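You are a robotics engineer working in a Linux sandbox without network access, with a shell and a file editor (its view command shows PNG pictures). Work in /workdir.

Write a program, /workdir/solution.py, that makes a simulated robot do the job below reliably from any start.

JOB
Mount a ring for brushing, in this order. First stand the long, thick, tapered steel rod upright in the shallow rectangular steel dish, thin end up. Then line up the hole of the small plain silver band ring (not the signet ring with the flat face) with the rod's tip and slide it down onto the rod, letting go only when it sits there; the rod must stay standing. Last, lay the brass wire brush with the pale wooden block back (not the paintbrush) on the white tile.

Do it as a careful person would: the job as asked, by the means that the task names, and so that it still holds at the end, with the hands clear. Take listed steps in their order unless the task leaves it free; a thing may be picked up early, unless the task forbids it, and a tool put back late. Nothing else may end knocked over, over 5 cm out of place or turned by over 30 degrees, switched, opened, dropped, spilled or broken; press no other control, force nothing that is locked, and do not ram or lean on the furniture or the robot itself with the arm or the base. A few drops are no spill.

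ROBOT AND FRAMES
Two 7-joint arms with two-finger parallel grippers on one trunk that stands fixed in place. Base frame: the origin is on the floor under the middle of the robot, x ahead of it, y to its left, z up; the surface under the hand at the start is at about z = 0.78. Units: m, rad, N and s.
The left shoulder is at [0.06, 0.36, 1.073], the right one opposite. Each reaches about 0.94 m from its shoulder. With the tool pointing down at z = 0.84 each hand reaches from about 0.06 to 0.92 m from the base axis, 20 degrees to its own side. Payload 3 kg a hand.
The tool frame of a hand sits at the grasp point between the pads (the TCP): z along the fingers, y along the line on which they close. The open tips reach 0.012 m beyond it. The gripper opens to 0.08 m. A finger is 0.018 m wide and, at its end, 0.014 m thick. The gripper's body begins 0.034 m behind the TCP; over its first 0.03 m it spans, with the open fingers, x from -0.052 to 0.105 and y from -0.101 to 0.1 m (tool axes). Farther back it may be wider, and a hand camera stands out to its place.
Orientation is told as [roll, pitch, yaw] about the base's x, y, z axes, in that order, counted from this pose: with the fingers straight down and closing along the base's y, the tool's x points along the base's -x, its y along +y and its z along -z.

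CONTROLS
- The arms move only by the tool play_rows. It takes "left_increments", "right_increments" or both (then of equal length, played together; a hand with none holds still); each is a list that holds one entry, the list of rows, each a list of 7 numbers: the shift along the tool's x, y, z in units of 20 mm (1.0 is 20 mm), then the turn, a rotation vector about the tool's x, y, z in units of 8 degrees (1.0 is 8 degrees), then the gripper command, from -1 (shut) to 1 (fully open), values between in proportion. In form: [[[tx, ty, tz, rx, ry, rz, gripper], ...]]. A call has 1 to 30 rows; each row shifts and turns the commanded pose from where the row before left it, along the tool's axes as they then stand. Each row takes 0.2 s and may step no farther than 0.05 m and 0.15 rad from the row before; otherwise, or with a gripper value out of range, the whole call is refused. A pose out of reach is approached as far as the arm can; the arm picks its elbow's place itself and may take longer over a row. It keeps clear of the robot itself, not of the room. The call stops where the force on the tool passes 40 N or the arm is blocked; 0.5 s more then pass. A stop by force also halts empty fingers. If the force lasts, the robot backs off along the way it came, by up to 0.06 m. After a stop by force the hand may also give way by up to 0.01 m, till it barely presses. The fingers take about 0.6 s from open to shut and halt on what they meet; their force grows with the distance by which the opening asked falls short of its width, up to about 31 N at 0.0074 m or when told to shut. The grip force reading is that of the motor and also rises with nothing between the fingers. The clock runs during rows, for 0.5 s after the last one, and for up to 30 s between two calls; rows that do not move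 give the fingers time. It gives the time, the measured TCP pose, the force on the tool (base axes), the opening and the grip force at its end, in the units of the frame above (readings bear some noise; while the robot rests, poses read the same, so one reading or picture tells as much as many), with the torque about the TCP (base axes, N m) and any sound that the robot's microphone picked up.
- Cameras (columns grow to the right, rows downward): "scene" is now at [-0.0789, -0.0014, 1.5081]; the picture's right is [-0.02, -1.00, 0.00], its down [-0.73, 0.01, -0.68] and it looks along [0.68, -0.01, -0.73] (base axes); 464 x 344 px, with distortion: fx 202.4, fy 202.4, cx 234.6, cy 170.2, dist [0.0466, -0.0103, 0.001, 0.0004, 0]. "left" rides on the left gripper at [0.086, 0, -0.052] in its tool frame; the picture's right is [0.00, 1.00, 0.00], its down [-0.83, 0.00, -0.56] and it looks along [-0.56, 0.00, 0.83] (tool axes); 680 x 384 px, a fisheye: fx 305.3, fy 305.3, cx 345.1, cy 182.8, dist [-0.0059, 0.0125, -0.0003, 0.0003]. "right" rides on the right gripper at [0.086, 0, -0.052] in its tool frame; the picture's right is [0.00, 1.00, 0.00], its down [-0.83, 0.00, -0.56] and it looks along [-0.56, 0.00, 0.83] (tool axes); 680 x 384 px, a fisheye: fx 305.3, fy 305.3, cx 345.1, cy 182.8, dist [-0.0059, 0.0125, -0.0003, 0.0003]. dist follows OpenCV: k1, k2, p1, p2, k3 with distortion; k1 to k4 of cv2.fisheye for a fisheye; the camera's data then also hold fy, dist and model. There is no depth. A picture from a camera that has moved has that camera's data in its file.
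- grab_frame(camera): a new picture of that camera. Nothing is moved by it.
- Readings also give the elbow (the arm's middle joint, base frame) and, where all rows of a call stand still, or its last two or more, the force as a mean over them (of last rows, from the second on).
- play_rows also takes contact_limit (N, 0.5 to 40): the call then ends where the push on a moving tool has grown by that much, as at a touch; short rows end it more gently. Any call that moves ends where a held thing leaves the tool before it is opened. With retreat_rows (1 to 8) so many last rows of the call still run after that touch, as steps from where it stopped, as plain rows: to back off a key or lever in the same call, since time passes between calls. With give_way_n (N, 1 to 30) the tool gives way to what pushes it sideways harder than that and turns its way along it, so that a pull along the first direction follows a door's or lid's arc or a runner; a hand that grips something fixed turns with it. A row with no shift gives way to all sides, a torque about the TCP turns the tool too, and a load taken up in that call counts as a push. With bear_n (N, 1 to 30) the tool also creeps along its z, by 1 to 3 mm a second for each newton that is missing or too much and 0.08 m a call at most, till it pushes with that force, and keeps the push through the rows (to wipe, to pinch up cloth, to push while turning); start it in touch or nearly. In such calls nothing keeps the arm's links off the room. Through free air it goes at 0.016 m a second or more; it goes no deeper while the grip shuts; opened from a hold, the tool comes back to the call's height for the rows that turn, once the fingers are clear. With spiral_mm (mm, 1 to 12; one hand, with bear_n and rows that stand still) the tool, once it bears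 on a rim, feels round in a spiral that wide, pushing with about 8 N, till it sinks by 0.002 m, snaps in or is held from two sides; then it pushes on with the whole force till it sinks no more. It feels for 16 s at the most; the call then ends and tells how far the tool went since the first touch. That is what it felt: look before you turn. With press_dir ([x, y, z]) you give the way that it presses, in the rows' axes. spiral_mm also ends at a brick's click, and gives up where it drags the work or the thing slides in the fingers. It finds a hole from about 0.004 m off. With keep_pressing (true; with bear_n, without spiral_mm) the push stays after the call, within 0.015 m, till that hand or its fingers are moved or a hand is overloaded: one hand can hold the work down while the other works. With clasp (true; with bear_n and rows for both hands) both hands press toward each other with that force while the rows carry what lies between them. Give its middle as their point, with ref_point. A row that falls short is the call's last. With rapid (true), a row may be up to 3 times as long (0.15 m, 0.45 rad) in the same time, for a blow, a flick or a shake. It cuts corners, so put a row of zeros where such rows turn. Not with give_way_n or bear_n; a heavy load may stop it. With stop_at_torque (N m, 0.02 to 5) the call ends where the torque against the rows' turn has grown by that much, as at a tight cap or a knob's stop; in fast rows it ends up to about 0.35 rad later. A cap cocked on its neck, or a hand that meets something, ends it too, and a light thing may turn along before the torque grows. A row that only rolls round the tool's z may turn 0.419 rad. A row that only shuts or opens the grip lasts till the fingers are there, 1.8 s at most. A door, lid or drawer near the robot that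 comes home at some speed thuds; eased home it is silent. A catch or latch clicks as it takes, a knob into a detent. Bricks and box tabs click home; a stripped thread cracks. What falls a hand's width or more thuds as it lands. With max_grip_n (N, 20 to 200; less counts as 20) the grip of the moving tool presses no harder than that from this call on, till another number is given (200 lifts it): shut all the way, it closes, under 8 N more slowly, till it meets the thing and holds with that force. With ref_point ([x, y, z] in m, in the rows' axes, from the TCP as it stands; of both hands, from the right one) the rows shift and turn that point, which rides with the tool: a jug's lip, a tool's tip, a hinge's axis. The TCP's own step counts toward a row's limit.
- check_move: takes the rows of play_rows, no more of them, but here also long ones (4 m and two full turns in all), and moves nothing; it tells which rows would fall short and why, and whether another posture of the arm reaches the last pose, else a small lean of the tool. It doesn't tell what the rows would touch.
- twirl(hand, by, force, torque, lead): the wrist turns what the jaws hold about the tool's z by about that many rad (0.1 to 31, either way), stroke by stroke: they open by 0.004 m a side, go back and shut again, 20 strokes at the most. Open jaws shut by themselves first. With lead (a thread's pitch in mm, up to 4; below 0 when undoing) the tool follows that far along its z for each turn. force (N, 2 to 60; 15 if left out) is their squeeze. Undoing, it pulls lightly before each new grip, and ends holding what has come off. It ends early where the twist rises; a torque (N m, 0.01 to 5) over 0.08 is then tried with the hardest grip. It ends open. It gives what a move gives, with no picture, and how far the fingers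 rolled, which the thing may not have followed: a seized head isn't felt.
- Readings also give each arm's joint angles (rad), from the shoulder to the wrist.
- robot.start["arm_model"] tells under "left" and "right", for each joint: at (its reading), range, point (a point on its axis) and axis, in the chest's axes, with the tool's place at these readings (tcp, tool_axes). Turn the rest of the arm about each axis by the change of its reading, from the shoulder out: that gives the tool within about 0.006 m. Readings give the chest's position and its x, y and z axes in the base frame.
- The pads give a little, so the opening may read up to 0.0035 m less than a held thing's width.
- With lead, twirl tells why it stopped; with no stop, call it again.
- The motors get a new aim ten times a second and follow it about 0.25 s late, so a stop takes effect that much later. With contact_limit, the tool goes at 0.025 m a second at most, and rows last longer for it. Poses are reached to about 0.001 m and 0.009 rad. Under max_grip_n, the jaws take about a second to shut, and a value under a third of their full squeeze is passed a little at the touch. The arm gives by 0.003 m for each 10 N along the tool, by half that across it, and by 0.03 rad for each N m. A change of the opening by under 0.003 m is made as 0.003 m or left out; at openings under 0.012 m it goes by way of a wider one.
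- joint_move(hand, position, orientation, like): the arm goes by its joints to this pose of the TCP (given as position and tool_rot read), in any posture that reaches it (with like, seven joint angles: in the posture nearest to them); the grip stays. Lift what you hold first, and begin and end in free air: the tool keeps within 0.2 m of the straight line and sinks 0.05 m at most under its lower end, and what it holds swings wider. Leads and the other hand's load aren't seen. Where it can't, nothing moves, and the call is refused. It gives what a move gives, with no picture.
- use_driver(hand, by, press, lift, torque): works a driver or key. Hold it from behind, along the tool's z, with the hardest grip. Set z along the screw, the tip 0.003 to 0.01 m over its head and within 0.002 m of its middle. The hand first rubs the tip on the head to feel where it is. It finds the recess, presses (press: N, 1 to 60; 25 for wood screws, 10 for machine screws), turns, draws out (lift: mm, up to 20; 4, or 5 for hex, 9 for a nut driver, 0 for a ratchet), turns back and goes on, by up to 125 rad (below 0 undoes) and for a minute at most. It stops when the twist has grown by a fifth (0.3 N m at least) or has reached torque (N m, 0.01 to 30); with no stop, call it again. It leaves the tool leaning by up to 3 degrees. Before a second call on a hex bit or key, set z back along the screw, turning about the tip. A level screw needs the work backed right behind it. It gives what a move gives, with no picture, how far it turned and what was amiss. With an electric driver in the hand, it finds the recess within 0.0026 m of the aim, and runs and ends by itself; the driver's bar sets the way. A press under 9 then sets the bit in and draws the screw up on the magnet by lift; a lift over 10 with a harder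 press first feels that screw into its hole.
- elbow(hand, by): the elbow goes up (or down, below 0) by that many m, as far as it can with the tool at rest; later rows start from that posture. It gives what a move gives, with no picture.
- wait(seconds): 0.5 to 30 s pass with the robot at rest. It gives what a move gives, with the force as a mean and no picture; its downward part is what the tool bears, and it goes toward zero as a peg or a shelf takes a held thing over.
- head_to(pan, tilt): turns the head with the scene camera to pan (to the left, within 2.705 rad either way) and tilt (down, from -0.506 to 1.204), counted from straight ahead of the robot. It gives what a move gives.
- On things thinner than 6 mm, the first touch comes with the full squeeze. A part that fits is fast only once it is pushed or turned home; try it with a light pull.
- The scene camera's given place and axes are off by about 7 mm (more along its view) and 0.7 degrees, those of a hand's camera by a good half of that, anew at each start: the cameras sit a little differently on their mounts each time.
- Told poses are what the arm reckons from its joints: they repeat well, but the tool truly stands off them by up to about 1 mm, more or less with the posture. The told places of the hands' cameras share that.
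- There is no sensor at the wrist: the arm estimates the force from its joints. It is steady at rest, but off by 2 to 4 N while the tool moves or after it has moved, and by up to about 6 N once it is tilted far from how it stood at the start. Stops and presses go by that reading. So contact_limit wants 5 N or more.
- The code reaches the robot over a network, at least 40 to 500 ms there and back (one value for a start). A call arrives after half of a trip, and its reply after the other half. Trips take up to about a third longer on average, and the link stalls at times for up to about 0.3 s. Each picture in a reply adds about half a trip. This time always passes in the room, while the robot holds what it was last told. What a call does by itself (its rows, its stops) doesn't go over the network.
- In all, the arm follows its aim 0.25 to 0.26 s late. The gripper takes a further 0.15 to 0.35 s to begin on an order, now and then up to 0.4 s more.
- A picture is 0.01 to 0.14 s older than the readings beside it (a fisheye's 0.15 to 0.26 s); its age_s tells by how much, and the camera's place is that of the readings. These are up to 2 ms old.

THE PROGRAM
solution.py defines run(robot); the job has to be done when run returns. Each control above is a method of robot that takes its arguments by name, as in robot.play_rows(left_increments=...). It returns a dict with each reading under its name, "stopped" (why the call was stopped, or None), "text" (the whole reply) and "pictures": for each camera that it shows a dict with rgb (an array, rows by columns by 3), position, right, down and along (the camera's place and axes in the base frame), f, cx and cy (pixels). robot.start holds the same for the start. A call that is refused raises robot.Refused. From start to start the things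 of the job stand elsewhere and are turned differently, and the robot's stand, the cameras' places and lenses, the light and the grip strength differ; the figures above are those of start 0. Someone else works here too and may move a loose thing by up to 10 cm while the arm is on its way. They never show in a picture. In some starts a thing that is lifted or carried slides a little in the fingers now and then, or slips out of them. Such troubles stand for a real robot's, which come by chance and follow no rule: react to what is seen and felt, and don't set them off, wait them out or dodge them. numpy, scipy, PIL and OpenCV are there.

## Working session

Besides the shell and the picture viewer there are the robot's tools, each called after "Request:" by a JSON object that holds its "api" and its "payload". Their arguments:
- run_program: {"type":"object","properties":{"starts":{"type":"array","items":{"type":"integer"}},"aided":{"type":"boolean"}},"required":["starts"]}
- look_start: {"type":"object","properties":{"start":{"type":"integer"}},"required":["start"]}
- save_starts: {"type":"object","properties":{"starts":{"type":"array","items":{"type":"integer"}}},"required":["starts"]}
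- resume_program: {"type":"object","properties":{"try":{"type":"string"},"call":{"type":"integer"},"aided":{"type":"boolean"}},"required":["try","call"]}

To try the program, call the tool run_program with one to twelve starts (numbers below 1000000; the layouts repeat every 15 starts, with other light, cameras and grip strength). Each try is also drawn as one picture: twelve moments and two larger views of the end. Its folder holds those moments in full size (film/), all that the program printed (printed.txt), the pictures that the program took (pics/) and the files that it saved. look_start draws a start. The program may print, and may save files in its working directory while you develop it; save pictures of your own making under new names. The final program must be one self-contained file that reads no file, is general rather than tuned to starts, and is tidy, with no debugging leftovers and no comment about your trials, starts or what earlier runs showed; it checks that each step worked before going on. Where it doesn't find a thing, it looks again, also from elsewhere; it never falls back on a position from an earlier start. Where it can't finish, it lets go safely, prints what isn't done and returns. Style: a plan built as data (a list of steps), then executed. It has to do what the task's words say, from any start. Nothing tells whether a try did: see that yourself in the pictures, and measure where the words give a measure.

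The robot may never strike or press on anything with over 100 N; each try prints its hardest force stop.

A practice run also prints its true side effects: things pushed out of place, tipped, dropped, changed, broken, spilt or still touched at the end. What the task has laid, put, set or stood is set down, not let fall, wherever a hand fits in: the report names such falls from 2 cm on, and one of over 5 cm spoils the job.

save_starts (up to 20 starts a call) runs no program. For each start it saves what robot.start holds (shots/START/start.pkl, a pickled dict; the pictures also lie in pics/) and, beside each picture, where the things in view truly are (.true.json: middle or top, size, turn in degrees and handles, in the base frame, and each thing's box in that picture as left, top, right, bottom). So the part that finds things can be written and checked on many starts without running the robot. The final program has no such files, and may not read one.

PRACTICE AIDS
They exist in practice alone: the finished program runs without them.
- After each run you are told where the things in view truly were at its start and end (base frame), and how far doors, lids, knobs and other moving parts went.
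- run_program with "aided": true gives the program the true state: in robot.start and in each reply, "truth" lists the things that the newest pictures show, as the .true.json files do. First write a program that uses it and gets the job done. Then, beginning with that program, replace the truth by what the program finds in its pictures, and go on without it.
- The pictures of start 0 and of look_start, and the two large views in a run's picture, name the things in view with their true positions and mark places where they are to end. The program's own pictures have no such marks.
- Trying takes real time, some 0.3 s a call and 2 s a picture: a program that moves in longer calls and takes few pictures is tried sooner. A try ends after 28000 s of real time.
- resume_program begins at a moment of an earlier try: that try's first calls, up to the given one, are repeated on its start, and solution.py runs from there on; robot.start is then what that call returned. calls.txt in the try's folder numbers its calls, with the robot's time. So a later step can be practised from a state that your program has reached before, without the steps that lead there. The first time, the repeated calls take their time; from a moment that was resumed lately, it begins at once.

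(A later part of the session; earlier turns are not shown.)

```bash
cd /workdir; cat src/h_job.py
```

```text
# ---------------------------------------------------------------- the job

# Camera places over one half of the table: x, distance to the side, azimuth of the camera's side of the tool, tilt.
LOOKOUTS = [(0.46, 0.14, 2.84, 0.3), (0.45, 0.40, 3.64, 0.3), (0.28, 0.33, 3.34, 0.5), (0.28, 0.08, 2.34, 0.5), (0.38, 0.22, 1.57, 0.5),
            (0.44, 0.02, 0.54, 0.5), (0.63, 0.06, -0.06, 0.55), (0.64, 0.28, 0.44, 0.55), (0.60, 0.22, 1.54, 0.5)]
AZIMUTHS = np.radians(np.arange(0, 360, 10))


class Job:
    """The hands, and what is known of the bench."""

    def __init__(self, robot):
        self.robot, self.hands = robot, [Hand(robot, side) for side in SIDES]
        self.terrain = Terrain(np.full(Terrain.grid.shape, TALLEST, np.float32))
        self.calibrated = self.surveyed = self.ring_mounted = self.brush_set_down = False
        self.surveys = self.setbacks = 0
        self.rod = self.tip = self.dish = self.ring = self.brush = self.tile = self.tile_shape = None
        self.first_views = self.route = self.held = self.taken = None

    @property
    def obstacles(self):
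        return self.terrain if self.tip is None else self.terrain.painted([self.tip], 0.02, float(self.tip[2] - TABLE))

    def go(self, route):
        """Brings a hand to the start of its route, with the other one out of the way."""
        if route is None:
            raise Setback("the place is out of reach or too cramped")
        self.route = route
        for hand in self.hands:
            if hand is not route.hand:
                self.park(hand)
        route.hand.travel(route, self.obstacles)
        return route

    def park(self, hand):
        if not is_parked(hand):
            hand.travel(best_route(hand, [Route([parking(hand)])], self.obstacles, hand.opening), self.obstacles)

    def view_from(self, hand, camera, azimuth, tilt):
        """A picture from about this camera place, or None if the hand cannot get there."""
        routes = []
        for rise in (0.0, 0.05, 0.1):
            for swing in (0.0, -0.5, 0.5):
                axes = leaning(azimuth + swing, tilt)
                position = camera + rise * UP - axes @ CAMERA_IN_TOOL
                if self.obstacles.room(placed(np.vstack([BODY_POINTS, finger_points(0.08)]), position, axes), 0.04) > 0.04:
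                    routes.append(Route([(position, axes)], -40 * rise - 4 * abs(swing)))
        with suppress(Setback):
            self.go(best_route(hand, routes, self.obstacles, hand.opening) if routes else None)
            return hand.look()

    def choose(self, takes, gives, opening):
        """The best way to take a thing, for a hand that can also bring it where it belongs."""
        options = [best_route(hand, [route for route in takes if route.detail == detail], self.obstacles, opening)
                   for hand in self.hands for detail in {route.detail for route in takes}]
        best, best_merit = None, -np.inf
        for take in sorted(filter(None, options), key=lambda route: -route.merit):
            give = take.merit > best_merit and best_route(take.hand, gives(take.detail), self.terrain, opening)
            if give and take.merit + 0.5 * give.merit > best_merit:
                best, best_merit = take, take.merit + 0.5 * give.merit
        return best

    def pick(self, pose, widths, least_width, held, outline_points):
        """Comes down on a thing, shuts the fingers, checks by their opening that they have it, and lifts it."""
        hand = self.route.hand
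        hand.move(*stack(pose, 0.02)[0])
        if hand.move(*pose, step=0.002, touch=8):
            raise Setback("the fingers met something on the way down")
        hand.grip(0.0)
        if not widths[0] < hand.width < widths[1]:
            raise Setback("the fingers did not close on the thing")
        self.taken, self.held = hand.pose, held.gripped_at(hand.pose)
        hand.load, hand.least_width = (outline_points - hand.pose[0]) @ hand.pose[1], least_width
        hand.shift(0.025 * UP, step=0.005)


def parking(hand):
    sign = SIDES[hand.side]
    return np.array([0.30, sign * 0.60, 1.15]), leaning(np.pi + sign * 0.7, 0.0)


def is_parked(hand):
    return np.linalg.norm(hand.pose[0] - parking(hand)[0]) < 0.02


def need(**things):
    for name, thing in things.items():
        if thing is None:
            raise Setback(f"the {name} is not to be seen")


def stack(pose, *rises):
    return [(pose[0] + rise * UP, pose[1]) for rise in rises]


def offset_from(thing, point):
    """How far a point is from the middle of a thing, along it and across it."""
    return np.abs((point - thing.place) @ heading(thing.yaw + np.array([0, np.pi / 2])).T)


def survey(job):
    """Looks over the bench with both hand cameras, each time from other places, and finds the things and what stands in the way."""
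    views, shift = [], min(job.surveys, 1) * 0.03 * heading(2.4 * job.surveys)
    job.surveys += 1
    for hand in job.hands:
        sign = SIDES[hand.side]
        hand.grip(0.08)
        views += filter(None, [job.view_from(hand, shift + (x, sign * y, 1.12), sign * azimuth, tilt) for x, y, azimuth, tilt in LOOKOUTS])
    job.calibrated = job.calibrated or calibrate(views)
    if not job.calibrated or len(views) < len(LOOKOUTS):
        raise Setback("the pictures do not cover the table")
    take_stock(job, views)


def take_stock(job, views):
    job.first_views = job.first_views or views
    job.terrain = Terrain(measure_heights(views, Terrain.grid))
    job.dish = locate(DISH, views, WORK_AREA)
    job.tip = None if job.tip is None else find_standing_rod(views, job.tip)
    job.rod = find_lying_rod(views, job.terrain) if job.tip is None else Placement(job.tip - (ROD_LENGTH - ROD_BALANCE) * UP, UP)
    job.ring_mounted = job.tip is not None and (job.ring_mounted or ring_on_rod(views, job.tip) > 0.08)
    job.ring = None if job.ring_mounted else locate(RING, views, WORK_AREA) or find_fallen_ring(views, job.first_views)
    job.tile = locate(job.tile_shape, views, WORK_AREA) if job.tile_shape else find_tile(views, job.dish)
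    job.tile_shape = job.tile_shape or job.tile and job.tile.shape
    job.brush = locate_any(BRUSHES, views, WORK_AREA) or job.tile and locate_any(BRUSHES_ON_TILE, views, around(job.tile.place, 0.05))
    job.surveyed = True


# ---------------------------------------------------------------- the rod

def rod_stands(job):
    return job.tip is not None and (job.dish is None or all(offset_from(job.dish, job.tip) < np.array(DISH_SIZE) / 2))


def rod_grip(rod, lean, along):
    """The rod is taken at its point of balance or that far along from it, with the camera toward its thin end."""
    axes = leaning(bearing(rod.axis), -lean)
    return np.maximum(rod.point + along * rod.axis, (-np.inf, -np.inf, TABLE + ROD.height)) - ROD_GRIP_DEPTH * axes[:, 2], axes


def rod_points(rod):
    return rod.point + (np.linspace(0, ROD_LENGTH, 12)[:, None] - ROD_BALANCE) * rod.axis


def rod_pose(held, foot, azimuth, slope=np.pi / 2):
    """The pose that holds the rod's thick end at the foot, with the rod rising from there toward the azimuth."""
    axis = np.cos(slope) * heading(azimuth) + np.sin(slope) * UP
    return held.brought_to(foot + ROD_BALANCE * axis, azimuth, axis)


def floor_of(dish):
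    return np.append(dish.place[:2], TABLE + DISH_FLOOR)


def rim_of(dish):
    rim = outline(*DISH_SIZE, DISH_CORNER, -0.002)[0] * np.exp(1j * dish.yaw)
    return dish.place[:2] + np.column_stack([rim.real, rim.imag])


def rod_routes(job, held):
    """Ways to tip the rod up low over bare table beside the dish, stand it in the dish and draw back."""
    routes = []
    for azimuth in AZIMUTHS:
        back, side = -heading(azimuth), heading(azimuth + np.pi / 2)
        feet = floor_of(job.dish) + [0.03 * UP, 0 * UP, 0.09 * back, 0.12 * back + 0.1 * UP]
        for foot in feet[0] + 0.1 * back + np.outer((-0.12, 0.12), side):
            clutter = job.terrain.height(foot - np.outer(np.linspace(0, ROD_LENGTH, 12), back), 0.04).max()
            poses = [rod_pose(held, foot, azimuth, slope) for slope in (0.0, 0.5, 1.0)] + [rod_pose(held, place, azimuth) for place in feet]
            routes.append(Route(poses, -20 * np.sqrt(clutter) - 2 * np.linalg.norm(poses[0][0] - job.rod.point), azimuth))
    return routes


def take_rod(job):
    need(rod=job.rod, dish=job.dish)
    (take_lying_rod if job.tip is None else take_standing_rod)(job)


def take_standing_rod(job):
    """A rod that has come to stand outside the dish is taken from the side."""
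    grips = [(job.rod.point - ROD_GRIP_DEPTH * axes[:, 2], axes) for axes in (leaning(azimuth, 1.4) for azimuth in AZIMUTHS)]
    takes = [Route([(position - 0.12 * axes[:, 2], axes), (position, axes)]) for position, axes in grips]
    route = job.go(job.choose(takes, lambda _: rod_routes(job, job.rod.gripped_at(grips[0])), 0.08))
    job.tip = None
    job.pick(route.poses[1], ROD_GRIP_WIDTH + np.array([-0.0015, 0.0015]), 0.008, job.rod, rod_points(job.rod))


def take_lying_rod(job):
    rod, opening = job.rod, 0.034
    job.terrain = job.terrain.painted(rod_points(rod), 0.024, 0.0).painted(rim_of(job.dish), 0.002, DISH_RIM)
    takes = [Route(stack(rod_grip(rod, lean, along), 0.12, 0.0), 4 * (lean - 0.2) - 50 * abs(along), (lean, along))
             for lean in (0.2, 0.1, 0.0) for along in (0.0, 0.018, -0.03, 0.036, 0.054)]
    route = job.go(job.choose(takes, lambda way: rod_routes(job, rod.gripped_at(rod_grip(rod, *way))), opening))
    hand = route.hand
    views = [hand.look()]
    hand.grip(opening)
    hand.move(*stack(route.poses[1], 0.035)[0])
    seen, score = fit_lying_rod(views + [hand.look()], rod, [0, 0.004, 0, 0, 0.05])
    if score < 0.2 + 30 * np.linalg.norm(seen.point - rod.point) or seen.axis @ rod.axis < 0.99:
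        raise Setback("the rod is no longer where it was")
    widths = ROD_GRIP_WIDTH - 2 * ROD_TAPER * route.detail[1] + np.array([-0.0015, 0.0015])
    job.pick(rod_grip(seen, *route.detail), widths, 0.008, seen, rod_points(seen))


def tip_up_rod(job):
    """Tips the rod up beside the dish and tells how it lies in the fingers. If either has moved, the way is planned anew."""
    hand = job.route.hand
    for _ in range(3):
        route = job.go(best_route(hand, rod_routes(job, job.held), job.terrain, 0.07))
        hand.move(*route.poses[1])
        views, expected = hand.look_from(route.poses[2:3]), job.dish.place
        job.dish = locate(DISH, views, around(expected, 0.12))
        need(dish=job.dish)
        held = fit_held_rod(views[0], job.held, hand.width)
        if held.axis @ job.held.axis < np.cos(0.12):
            job.held, hand.load = held, rod_points(held)
        elif np.linalg.norm(job.dish.place - expected) < 0.02:
            return held
    raise Setback("the rod keeps turning in the fingers")


def stand_rod(job):
    hand, held = job.route.hand, tip_up_rod(job)
    foot, azimuth = floor_of(job.dish), job.route.detail
    for _ in range(4):
        hand.move(*rod_pose(held, foot + 0.028 * UP, azimuth))
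        if not hand.move(*rod_pose(held, foot - 0.012 * UP, azimuth), step=0.0015, touch=6):
            raise Setback("the rod found no floor")
        view = hand.look()
        held = fit_held_rod(view, job.held, hand.width)
        balance, axis = held.seen_from(view)
        if np.arccos(axis[2]) < 0.03:
            break
        hand.shift(0.02 * UP, step=0.01)
    else:
        raise Setback("the rod does not stay upright in the fingers")
    if balance[2] - ROD_BALANCE > foot[2] + 0.009:
        raise Setback("the rod came down on something above the floor of the dish")
    job.tip = np.append(balance[:2], foot[2] + ROD_LENGTH)
    hand.grip(0.03)
    hand.grip(0.07)
    hand.shift(-0.09 * heading(azimuth), step=0.012)
    views = [hand.look()]
    hand.shift(-0.03 * heading(azimuth) + 0.1 * UP)
    views.append(hand.look())
    job.dish = locate(DISH, views, around(foot, 0.12))
    need(dish=job.dish)
    if fit_standing_rod(views, job.tip, 0.004)[1] < 0.45 or not rod_stands(job):
        raise Setback("the rod is not standing in the dish")


# ---------------------------------------------------------------- the ring

def ring_grip(ring, azimuth, tilt):
    """The fingers lean, so that the camera can see through the ring, and end just above what it lies on."""
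    return ring.place + (0.012 * np.cos(tilt) + 0.009 * abs(np.sin(tilt)) + 0.0017 - RING_HEIGHT) * UP, leaning(azimuth, tilt)


def ring_placement(ring, azimuth):
    if ring.shape is TIPPED_RING:
        return Placement(np.append(ring.place[:2], TABLE + RING_OUTSIDE), heading(azimuth))
    return Placement(ring.place - RING_HEIGHT / 2 * UP, UP)


def ring_routes(job, held):
    """Ways to come up to the rod low, look at its tip from both sides, lower the ring onto it and draw back."""
    routes = []
    for azimuth in AZIMUTHS:
        position, axes = held.brought_to(job.tip, azimuth)
        back = -heading(azimuth)
        for side in np.outer((-0.06, 0.06), heading(azimuth + np.pi / 2)):
            looks = np.array([0.05 * back + side, 0.075 * back, 0.05 * back - side]) + 0.02 * UP
            offsets = (0.12 * back + side - 0.17 * UP, *looks, -RING_SEAT * UP, 0.06 * back - RING_SEAT * UP)
            routes.append(Route([(position + offset, axes) for offset in offsets], -4 * np.linalg.norm(position + offsets[0] - job.ring.place), azimuth))
    return routes


def take_ring(job):
    """The ring is taken across its outside: from any side if it lies flat, along its axis if it has tipped over."""
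    need(ring=job.ring)
    ring, tipped, opening = job.ring, job.ring.shape is TIPPED_RING, 0.026
    azimuths, tilts = (ring.yaw + np.array([0, np.pi]), (-0.35, -0.2, 0.0)) if tipped else (AZIMUTHS, (0.78, 0.6, 0.4))
    job.terrain = job.terrain.painted([ring.place], 0.013, 0.0)

    def gives(tilt):
        return ring_routes(job, ring_placement(ring, 0.0).gripped_at(ring_grip(ring, 0.0, tilt)))

    takes = [Route(stack(ring_grip(ring, azimuth, tilt), 0.08, 0.0), -4 * abs(tilt - tilts[0]), tilt) for azimuth in azimuths for tilt in tilts]
    route = job.go(job.choose(takes, gives, opening))
    hand, azimuth = route.hand, bearing(route.poses[0][1][:, 0])
    hand.grip(opening)
    for rise in () if tipped else (0.05, 0.02):
        hand.move(*stack(ring_grip(ring, azimuth, route.detail), rise)[0])
        ring = locate(ring.shape, [hand.look()], around(ring.place, 0.006), 0.6)
        need(ring=ring)
    job.pick(ring_grip(ring, azimuth, route.detail), (0.0135, 0.0175), 0.0133, ring_placement(ring, azimuth), ring.place[None] - RING_HEIGHT * UP)


def line_up_ring(job, ahead, play):
    """Measures the rod's tip and the ring in the same pictures, and brings the ring just above the tip, or that much ahead of it."""
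    route, hand = job.route, job.route.hand
    views = hand.look_from(route.poses[1:4])
    tip, score = fit_standing_rod(views, job.tip, 0.008, (0.12, ROD_LENGTH))
    if score < 0.35:
        raise Setback("the rod is no longer where it stood")
    job.tip, job.held = tip, fit_held_ring(views, job.held, play)
    hand.home_in(*job.held.brought_to(tip + ahead * heading(route.detail) + 0.014 * UP, route.detail))


def mount_ring(job):
    """Lowers the ring till it sits. If it meets the rod's tip instead, that tells how high it is in the fingers."""
    hand, play = job.route.hand, 0.006
    job.go(best_route(hand, ring_routes(job, job.held), job.terrain, 0.05))
    for ahead in (0.0, 0.0, 0.0013, -0.0013, 0.0):
        line_up_ring(job, ahead, play)
        touched = hand.shift(-(RING_SEAT + 0.026) * UP, step=0.0015, touch=5)
        depth = job.tip[2] - (hand.pose[0] + hand.pose[1] @ job.held.point)[2]
        if touched and depth > RING_SEAT - 0.01:
            break
        if depth < 0.005:
            job.held, play = job.held.moved((depth + RING_HEIGHT / 2) * job.held.axis, np.zeros(3)), 0.001
        hand.shift((depth + 0.03) * UP, step=0.004)
    else:
        raise Setback("the ring did not slide down to its seat")
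    back = -heading(job.route.detail)
    hand.grip(0.045)
    hand.shift(0.06 * back, step=0.01)
    views = [hand.look()]
    hand.shift(0.02 * back + 0.06 * UP)
    views.append(hand.look())
    job.tip, score = fit_standing_rod(views, job.tip, 0.004)
    job.ring_mounted = score > 0.35 and ring_on_rod(views, job.tip) > 0.3
    if not job.ring_mounted:
        raise Setback("the ring is not sitting on the standing rod")


# ---------------------------------------------------------------- the brush

def brush_lies(job):
    return bool(job.brush_set_down and job.brush and job.tile) and all(offset_from(job.tile, job.brush.place) < (0.022, 0.015))


def brush_grip(brush, swing, tilt):
    return brush.place - 0.009 * UP, leaning(brush.yaw + swing, tilt)


def brush_routes(tile, held, height):
    return [Route(stack(held.brought_to(tile.place + height * UP, tile.yaw + swing), 0.07, 0.0)) for swing in (0.0, np.pi)]


def take_brush(job):
    """The brush is taken across, whether it stands on its bristles or lies on its side."""
    need(brush=job.brush, tile=job.tile)
    brush, (width, height) = job.brush, job.brush.shape.section
    half, opening = BRUSH_LENGTH / 2 * heading(brush.yaw), width + 0.024
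    job.terrain = job.terrain.painted([brush.place - 0.75 * half, brush.place + 0.75 * half], width / 2 + 0.013, 0.0)

    def gives(way):
        return brush_routes(job.tile, Placement(brush.place, UP).gripped_at(brush_grip(brush, *way)), height)

    takes = [Route(stack(brush_grip(brush, swing, tilt), 0.08, 0.0), 0.0, (swing, tilt)) for swing in (0.0, np.pi) for tilt in (0.0, 0.25, 0.5)]
    route = job.go(job.choose(takes, gives, opening))
    hand = route.hand
    hand.grip(opening)
    hand.shift(-0.03 * UP)
    brush = locate(brush.shape, [hand.look()], around(brush.place, 0.01), 0.45)
    need(brush=brush)
    brush.yaw += np.pi * (np.cos(brush.yaw - job.brush.yaw) < 0)
    job.brush_set_down = False
    job.pick(brush_grip(brush, *route.detail), (width - 0.005, width + 0.006), 0.015, Placement(brush.place, UP), brush.place - height * UP + np.outer((-1, 0, 1), half))


def lay_brush(job):
    hand, (width, height) = job.route.hand, job.brush.shape.section
    for _ in range(3):
        route = job.go(best_route(hand, brush_routes(job.tile, job.held, height), job.obstacles, 0.05))
        tile = locate(job.tile_shape, [hand.look()], around(job.tile.place, 0.12), 0.75)
        need(tile=tile)
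        if np.linalg.norm(tile.place - job.tile.place) < 0.006:
            break
        job.tile = tile
    hand.move(*stack(route.poses[1], 0.03)[0])
    if not hand.shift(-0.042 * UP, step=0.0014, touch=6):
        raise Setback("the brush found no floor")
    hand.grip(width + 0.035)
    hand.shift(0.12 * UP)
    job.brush_set_down, job.brush = True, locate_any(BRUSHES_ON_TILE, [hand.look()], around(job.tile.place, 0.02))
    if not brush_lies(job):
        raise Setback("the brush is not lying on the tile")


# ---------------------------------------------------------------- the plan

def free_hand(job):
    """Sets a held thing down where it was taken, opens the fingers and draws the hand clear. A rod that was let go may be standing there."""
    hand = job.route.hand
    if hand.load is not None:
        with suppress(Setback):
            job.go(best_route(hand, [Route(stack(job.taken, 0.06))], job.obstacles, 0.0))
    if hand.load is not None:
        hand.move(np.append(hand.aim[0][:2], job.taken[0][2] - 0.008), step=0.0015, touch=10)
    if job.tip is None and job.held is not None:
        job.tip = np.append(hand.pose[0][:2], TABLE + DISH_FLOOR + ROD_LENGTH)
    if hand.opening == 0:
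        hand.grip(max(0.03, hand.width + 0.02))
    for offset in (-0.04 * hand.aim[1][:, 2], np.clip(1.05 - hand.pose[0][2], 0, 0.15) * UP):
        with suppress(Setback):
            hand.shift(offset)
    job.route = None


def park_hands(job):
    for hand in job.hands:
        job.park(hand)


@dataclass
class Step:
    what: str
    actions: tuple
    is_done: object


TAKING_STOCK = [
    Step("free the hand", (free_hand,), lambda job: job.surveyed or job.route is None),
    Step("look over the bench", (survey,), lambda job: job.surveyed),
]
WORK = [
    Step("stand the rod in the dish", (take_rod, stand_rod), rod_stands),
    Step("slide the ring onto the rod", (take_ring, mount_ring), lambda job: job.ring_mounted),
    Step("lay the brush on the tile", (take_brush, lay_brush), brush_lies),
]
LEAVING = [Step("draw the hands back", (park_hands,), lambda job: all(map(is_parked, job.hands)))]
PLAN = TAKING_STOCK + WORK + LEAVING
MOST_SETBACKS = 12


def open_steps(job, steps):
    return (step for step in steps if not step.is_done(job))


def attempt(job, step):
    """Carries out a step. A setback reopens the steps that take stock, and the posture in which it came is avoided from then on."""
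    try:
        for action in step.actions:
            action(job)
    except (Setback, job.robot.Refused) as trouble:
        print(f"Could not {step.what}: {trouble}")
        job.setbacks, job.surveyed = job.setbacks + 1, False
        if job.route:
            job.route.hand.mishaps.append(job.route.posture)


def run(robot):
    job = Job(robot)
    while job.setbacks < MOST_SETBACKS and (step := next(open_steps(job, PLAN), None)):
        attempt(job, step)
    for step in open_steps(job, TAKING_STOCK + LEAVING):
        attempt(job, step)
    for step in open_steps(job, PLAN):
        print("Not done:", step.what)
```

```bash
cd /workdir; cat src/a_head.py src/f_arm.py src/g_hand.py
```

```text
"""Mount a ring for brushing: stand the rod in the dish, slide the band ring onto it, lay the brush on the tile."""
from contextlib import suppress
from dataclasses import dataclass

import cv2
import numpy as np
from scipy import fft, ndimage
from scipy.optimize import least_squares
from scipy.spatial.transform import Rotation

TABLE = 0.78
WORK_AREA = (0.18, 0.90, -0.62, 0.60)
TALLEST = 0.17
SIDES = {"right": -1, "left": 1}
UP = np.array([0.0, 0.0, 1.0])
TOOL_DOWN = np.diag([-1.0, 1.0, -1.0])
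CAMERA_IN_TOOL = np.array([0.086, 0.0, -0.052])

ROD_LENGTH, ROD_BALANCE, ROD_TAPER = 0.220, 0.105, 0.0375
ROD_GRIP_WIDTH, ROD_GRIP_DEPTH = 0.0197, 0.0048
ROD_PROFILE = ([0.0, 0.0599, 0.0601, ROD_LENGTH], [0.009, 0.009, 0.0115, 0.0055])
DISH_SIZE, DISH_CORNER, DISH_RIM, DISH_FLOOR = (0.110, 0.080), 0.014, 0.018, 0.004
RING_BORE, RING_RIM, RING_OUTSIDE, RING_HEIGHT, RING_SEAT = 0.0067, 0.00745, 0.008, 0.012, 0.025
BRUSH_LENGTH, BRUSH_SECTION = 0.080, (0.022, 0.036)
TILE_HEIGHT = 0.006


class Setback(Exception):
    """A step did not work out; it may be tried again."""


# ---------------------------------------------------------------- geometry

def unit(v):
    return v / np.linalg.norm(v, axis=-1, keepdims=True)


def heading(angle):
    return np.stack([np.cos(angle), np.sin(angle), np.zeros_like(angle)], -1)


def bearing(v):
    return np.arctan2(v[1], v[0])


def turn(vector):
    return Rotation.from_rotvec(vector).as_matrix()


def frame(z, x):
    """Axes with the given z, and with x as near to the given one as can be."""
    z = unit(z)
    x = unit(x - z * (x @ z))
    return np.column_stack([x, np.cross(z, x), z])


def leaning(azimuth, tilt):
    """Tool axes for fingers that lean from straight down toward the azimuth, which is the camera's side."""
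    return frame(np.sin(tilt) * heading(azimuth) - np.cos(tilt) * UP, np.cos(tilt) * heading(azimuth) + np.sin(tilt) * UP)


@dataclass
class Placement:
    """A point of a thing and its axis, in the base frame or, for a held thing, in the tool frame."""
    point: np.ndarray
    axis: np.ndarray

    def moved(self, shift, spin):
        return Placement(self.point + shift, turn(spin) @ self.axis)

    def gripped_at(self, pose):
        """From the base frame into that of the tool at this pose."""
        return Placement((self.point - pose[0]) @ pose[1], self.axis @ pose[1])

    def seen_from(self, view):
        return view.tool[0] + self.point @ view.tool[1].T, self.axis @ view.tool[1].T

    def brought_to(self, place, azimuth, axis=UP):
        """The pose that brings a held thing's point to the place and its axis along this one, with the camera toward the azimuth."""
        axes = frame(axis, heading(azimuth - np.pi / 2)) @ frame(self.axis, np.array([0.0, 1.0, 0.0])).T
        return place - axes @ self.point, axes


def search(score, start, spread, rounds=12, count=240):
    """The best of a population of guesses that is bred from its best members; score() rates many guesses at once."""
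    random = np.random.default_rng(0)
    pool = start + np.array(spread) * random.uniform(-1, 1, (3 * count, len(start)))
    for _ in range(rounds):
        values = score(pool)
        best = pool[np.argsort(-values)[:count // 10]]
        a, b, c = best[random.integers(len(best), size=(3, count))]
        pool = np.vstack([best, a + (b - c) * random.uniform(0, 0.9, a.shape)])
    return best[0], values.max()


def box_points(x, y, z, spacing):
    """Points over the surface of a box given by its three ranges."""
    ticks = [np.linspace(a, b, max(2, int(np.ceil(abs(b - a) / spacing)) + 1)) for a, b in (x, y, z)]
    grid = np.stack(np.meshgrid(*ticks, indexing="ij"), -1)
    shell = np.ones(grid.shape[:3], bool)
    shell[1:-1, 1:-1, 1:-1] = False
    return grid[shell]


def finger_boxes(opening):
    """The fingers and their carriers as boxes in the tool frame."""
    half = opening / 2
    return [((-0.009, 0.009), (side * (half + a), side * (half + b)), z) for side in (-1, 1)
            for a, b, z in ((0.0, 0.014, (-0.006, 0.012)), (0.003, 0.021, (-0.02, -0.006)), (0.0, 0.027, (-0.034, -0.02)))]


# ---------------------------------------------------------------- reach and clearance

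class Terrain:
    """The heights of what stands on the table. Beyond its sides, where nothing is seen, they count as tall."""
    grid = Grid(WORK_AREA, 0.002)

    def __init__(self, heights):
        self.heights, self.widened = heights, {}

    def height(self, points, margin=0.0):
        """The greatest height within the margin of each point."""
        if margin not in self.widened:
            disc = cv2.getStructuringElement(cv2.MORPH_ELLIPSE, (2 * round(margin / self.grid.cell) + 1,) * 2)
            self.widened[margin] = np.pad(np.pad(cv2.dilate(self.heights, disc), ((1, 1), (0, 0))), ((0, 0), (1, 1)), constant_values=TALLEST)
        index = [np.clip(np.rint(i).astype(int) + 1, 0, n + 1) for i, n in zip(self.grid.index(points), self.grid.shape)]
        return self.widened[margin][tuple(index)]

    def room(self, points, margin):
        """How far the lowest of each set of points is above the things around it."""
        return (points[..., 2] - TABLE - self.height(points, margin)).min(-1)

    def painted(self, points, radius, height):
        """A copy in which a round-ended stroke through the points has this height."""
        heights = self.heights.copy()
        corners = np.int32(np.rint(self.grid.index(np.array([points[0], *points]))[::-1]).T)
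        cv2.polylines(heights, [corners.copy()], False, height, round(2 * radius / self.grid.cell))
        return Terrain(heights)


def finger_points(opening):
    return np.vstack([box_points(*box, 0.005) for box in finger_boxes(opening)])


BODY_POINTS = np.vstack([box_points(*box, 0.012) for box in (
    ((-0.024, 0.024), (-0.101, 0.101), (-0.09, -0.034)), ((-0.052, -0.024), (-0.02, 0.02), (-0.085, -0.047)),
    ((0.024, 0.1), (-0.02, 0.02), (-0.075, -0.05)), ((0.1, 0.115), (-0.02, 0.02), (-0.085, -0.066)), ((-0.04, 0.04), (-0.04, 0.04), (-0.16, -0.09)))])


def placed(points, position, axes):
    """Tool-frame points in the base frame, for one pose or many."""
    return position[..., None, :] + points @ np.swapaxes(axes, -1, -2)


class Arm:
    """The kinematics of one arm, for many postures at once."""
    SEEDS = np.array([[0.3 - swivel, 0.3, swivel, 2.0, q5, 0.9, q7] for swivel in (0.0, -0.7, 0.7) for q5 in (-1.3, 0.0, 1.3) for q7 in (-2.8, -0.8, 1.2)
                      if swivel == 0 or q5 == 0])

    def __init__(self, start, side):
        model, chest, origin = start["arm_model"][side], np.array(start["chest axes"]).T, np.array(start["chest position"])
        self.rest = np.array(model["at"])
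        self.low, self.high = np.array(model["range"]).T
        self.pivots = np.array(model["point"]) @ chest.T + origin
        self.axes = unit(np.array(model["axis"]) @ chest.T)
        self.tcp = chest @ model["tcp"] + origin
        self.tool = Rotation.from_matrix(chest @ np.array(model["tool_axes"]).T).as_matrix()
        self.columns = np.array([np.array(start["arm_model"][s]["point"][0]) @ chest.T + origin for s in SIDES] + [origin - (0.1, 0, 0)])

    def forward(self, joints):
        """The tool's position and axes, and each joint's pivot and axis."""
        rotation, shift = np.tile(np.eye(3), (len(joints), 1, 1)), np.zeros((len(joints), 3))
        pivots, axes = np.zeros((2, len(joints), 7, 3))
        for i, (pivot, axis) in enumerate(zip(self.pivots, self.axes)):
            pivots[:, i], axes[:, i] = rotation @ pivot + shift, rotation @ axis
            rotation = rotation @ turn((joints[:, i:i + 1] - self.rest[i]) * axis)
            shift = pivots[:, i] - rotation @ pivot
        return rotation @ self.tcp + shift, rotation @ self.tool, pivots, axes

    def solve(self, position, axes, seeds, rounds=40):
        """Postures near the seeds that reach the poses (the positions alone, without axes), and which of them do."""
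        joints, low, high = np.array(seeds, float), self.low + 0.08, self.high - 0.08
        for _ in range(rounds):
            at, tool, pivots, spins = self.forward(joints)
            error, slopes = position - at, np.cross(spins, at[:, None] - pivots)
            if axes is not None:
                error = np.hstack([error, 0.3 * Rotation.from_matrix(axes @ np.swapaxes(tool, 1, 2)).as_rotvec()])
                slopes = np.concatenate([slopes, 0.3 * spins], 2)
            for _ in range(2):
                square = np.swapaxes(slopes, 1, 2) @ slopes + 4e-4 * np.eye(error.shape[1])
                change = (slopes @ np.linalg.solve(square, error[..., None]))[..., 0]
                slopes = slopes * ~((joints <= low) & (change < 0) | (joints >= high) & (change > 0))[..., None]
            joints = np.clip(joints + change / np.maximum(1, np.abs(change).max(1, keepdims=True) / 0.35), low, high)
        return joints, np.linalg.norm(error, axis=1) < 0.001

    def levelled(self, joints):
        """A row of postures in which, as far as can be, the tool leans no more than it does at the two ends."""
        at, tool = self.forward(joints)[:2]
        upright = np.einsum("nij,nj->ni", tool, unit(np.linspace(UP @ tool[0], UP @ tool[-1], len(joints))))
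        moved, reached = self.solve(at, turn(np.cross(upright, UP)) @ tool, joints)
        return np.where((reached & (np.abs(moved - joints).max(1) < 0.7))[:, None], moved, joints)

    def room(self, joints, terrain):
        """How far the forearm and wrist keep above the things on the table, and from the robot's own columns."""
        _, tool, pivots, _ = self.forward(joints)
        spine = [pivots[:, 3] + share * (pivots[:, 4] - pivots[:, 3]) for share in np.linspace(0, 1, 7)]
        spine = np.stack(spine + [pivots[:, 6] + offset * tool[..., 2] for offset in (0.0, -0.05, -0.1, -0.15)], 1)
        apart = np.linalg.norm((spine[:, 6:, None] - self.columns)[..., :2], axis=-1).min((1, 2))
        return np.minimum(terrain.room(spine, 0.08) - 0.06, apart - 0.16)

    def ease(self, joints):
        """How comfortable postures are: away from limits, from the stretched arm and the aligned wrist, with the elbow up."""
        slack = np.minimum(joints - self.low, self.high - joints).min(1)
        elbow = self.forward(joints)[2][:, 3, 2] - self.pivots[0, 2]
        return 2 * (np.minimum(slack, 0.45) + np.minimum(joints[:, 3] - 0.45, 0.6) / 2 + np.minimum(np.abs(joints[:, 5]), 0.4) + np.minimum(elbow, 0.25)) - 2.8


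def crowding(terrain, position, axes, opening):
    """How cramped the hand is at these poses, from 0 to 1, and whether it would surely run into something."""
    fingers, body = placed(finger_points(opening), position, axes), placed(BODY_POINTS, position, axes)
    depths = [np.clip(np.maximum(-terrain.room(fingers, margin), 0.002 + margin - terrain.room(body, 0.002 + 2 * margin)) / 0.007, 0, 1)
              for margin in (0.0, 0.002, 0.004, 0.008)]
    return np.tensordot([0.5, 0.25, 0.15, 0.1], depths, 1), depths[0] == 1


@dataclass
class Route:
    """Poses that a hand passes on straight lines, from a posture that it travels to."""
    poses: list
    merit: float = 0.0
    detail: object = None
    hand: object = None
    posture: np.ndarray = None


def best_route(hand, routes, terrain, opening):
    """The route, with its posture, that is clearest and easiest for the hand; None if it can follow none."""
    positions, axes = (np.array([[pose[k] for pose in route.poses] for route in routes]) for k in (0, 1))
    cramped, blocked = (values.max(1) for values in crowding(terrain, positions, axes, opening))
    seeds = np.vstack([hand.arm.SEEDS, hand.joints])
    which = np.repeat(np.flatnonzero(~blocked), len(seeds))
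    if not len(which):
        return None
    joints = np.tile(seeds, (len(which) // len(seeds), 1))
    merit = np.array([route.merit for route in routes])[which] - 8 * cramped[which]
    ease = np.full(len(which), np.inf)
    for k in range(positions.shape[1]):
        moved, reached = hand.arm.solve(positions[which, k], axes[which, k], joints, 15 if k else 40)
        if k == 0:
            first = joints = moved
        room = hand.arm.room(moved, terrain)
        keep = reached & (room > 0) & (np.abs(moved - joints).max(1) < 0.8)
        ease = np.minimum(ease, hand.arm.ease(moved) + 20 * np.minimum(room - 0.04, 0))
        which, first, joints, merit, ease = (values[keep] for values in (which, first, moved, merit, ease))
        if not len(which):
            return None
    merit = merit + ease - 0.03 * np.abs(first - hand.joints).sum(1) - sum(np.abs(first - posture).max(1) < 0.3 for posture in hand.mishaps)
    best = merit.argmax()
    return Route(routes[which[best]].poses, merit[best], routes[which[best]].detail, hand, first[best])


# ---------------------------------------------------------------- moving a hand

class Hand:
    """One arm with its gripper and camera. Rows count from the pose last asked for, which is kept as the aim."""

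    def __init__(self, robot, side):
        self.robot, self.side, self.arm = robot, side, Arm(robot.start, side)
        self.mount, self.opening, self.mishaps = np.zeros(6), 0.08, []
        self.load, self.least_width = None, 0.0
        self.note(robot.start)
        self.aim = self.pose

    def note(self, reply):
        self.pose = np.array(reply[f"{self.side}_position"]), Rotation.from_euler("xyz", reply[f"{self.side}_tool_rot"]).as_matrix() @ TOOL_DOWN
        self.joints, self.width = np.array(reply[f"{self.side}_joint angles"]), reply[f"{self.side}_gripper_width"]

    def settle_up(self, reply, may_touch=False):
        """Takes in the reply to a move; tells whether a touch ended it, and raises if anything else went wrong."""
        self.note(reply)
        astray = np.linalg.norm(self.pose[0] - self.aim[0]) > 0.005 or Rotation.from_matrix(self.pose[1].T @ self.aim[1]).magnitude() > 0.05
        if reply["stopped"] or astray:
            self.aim = self.pose
        if self.load is not None and (self.width < self.least_width or "left the tool" in (reply["stopped"] or "")):
            self.load = None
            raise Setback("the thing slipped out of the fingers")
        if (reply["stopped"] or astray) and not may_touch:
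            raise Setback(reply["stopped"] or "the hand fell short of its aim")
        return bool(reply["stopped"] or astray)

    def play(self, rows, **options):
        rows = [[*map(float, row), self.opening / 0.04 - 1] for row in rows]
        return self.robot.play_rows(**{f"{self.side}_increments": [rows]}, **options)

    def move(self, position, axes=None, step=0.025, touch=None):
        """Goes on a straight line; with touch (N), it stops at a contact and tells so."""
        start, start_axes = self.aim
        spin = np.zeros(3) if axes is None else Rotation.from_matrix(start_axes.T @ axes).as_rotvec()
        count = int(max(1, np.ceil(np.linalg.norm(position - start) / step), np.ceil(np.linalg.norm(spin) / 0.08)))
        rows = [np.append((position - start) @ start_axes @ turn(spin * i / count) / 0.02, spin / np.radians(8)) / count for i in range(count)]
        for last in reversed(range(count, 0, -30)):
            self.aim = start + (position - start) * last / count, start_axes @ turn(spin * last / count)
            if self.settle_up(self.play(rows[:last][-30:], **({"contact_limit": touch} if touch else {})), bool(touch)):
                return True
        return False

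    def shift(self, offset, **options):
        return self.move(self.aim[0] + offset, **options)

    def grip(self, opening):
        self.opening = opening
        if opening > 0:
            self.load = None
        self.settle_up(self.play([np.zeros(6)] * 2))

    def look(self):
        self.settle_up(self.robot.wait(seconds=0.5))
        return View(self.robot.grab_frame(camera=self.side)["pictures"][self.side], self.mount, self.pose, self.width)

    def look_from(self, poses):
        views = []
        for pose in poses:
            self.move(*pose)
            views.append(self.look())
        return views

    def path_to(self, posture, terrain):
        """The lowest clear way to a posture: the place to rise to, and the postures to pass from there. A load is kept level, in short strides."""
        ends = np.array([self.joints, posture])
        places, axes = self.arm.forward(ends)[:2]
        points = np.vstack([BODY_POINTS, finger_points(self.opening)[::3]] + ([] if self.load is None else [self.load]))
        stride = np.inf if self.load is None else 0.08
        for level in places[:, 2].min() + np.arange(0, 0.45, 0.015):
            floor = (-np.inf, -np.inf, level)
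            moved, reached = self.arm.solve(np.maximum(places, floor), axes, ends)
            ends[reached], places[reached] = moved[reached], np.maximum(places, floor)[reached]
            count = int(max(np.abs(ends[1] - ends[0]).max() / 0.7, np.linalg.norm(places[1] - places[0]) / stride)) + 2
            stops, passed = self.arm.solve(np.linspace(*places, count), None, np.linspace(*ends, count))
            if self.load is not None:
                stops = self.arm.levelled(stops)
            fine = np.vstack([np.linspace(a, b, 12) for a, b in zip(stops, stops[1:])])
            at, tool = self.arm.forward(fine)[:2]
            if passed.all() and terrain.room(placed(points, at, tool), 0.025).min() > 0.018 and self.arm.room(fine, terrain).min() > -0.012:
                return places[0], stops[1:]
        raise Setback("there is no clear way for the arm")

    def travel(self, route, terrain):
        """Goes up, across by the joints, and down to the route's first pose."""
        start, stops = self.path_to(route.posture, terrain)
        if start[2] > self.pose[0][2] + 0.008:
            self.shift((start[2] - self.pose[0][2]) * UP)
        for joints, position, axes in zip(stops, *self.arm.forward(stops)[:2]):
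            orientation = Rotation.from_matrix(axes @ TOOL_DOWN).as_euler("xyz")
            reply = self.robot.joint_move(hand=self.side, position=position.tolist(), orientation=orientation.tolist(), like=joints.tolist())
            self.aim = position, axes
            self.settle_up(reply)
        self.move(*route.poses[0])

    def home_in(self, position, axes):
        """Comes straight down to a pose; what the arm is off by sideways is made up for in a new descent."""
        aim = position
        for _ in range(6):
            self.move(aim + 0.01 * UP, axes, step=0.015)
            self.move(aim, step=0.0015)
            self.settle_up(self.robot.wait(seconds=0.5))
            error = (position - self.pose[0]) * (1, 1, 0)
            if np.linalg.norm(error) < 0.0004:
                break
            aim = aim + 0.6 * error
```

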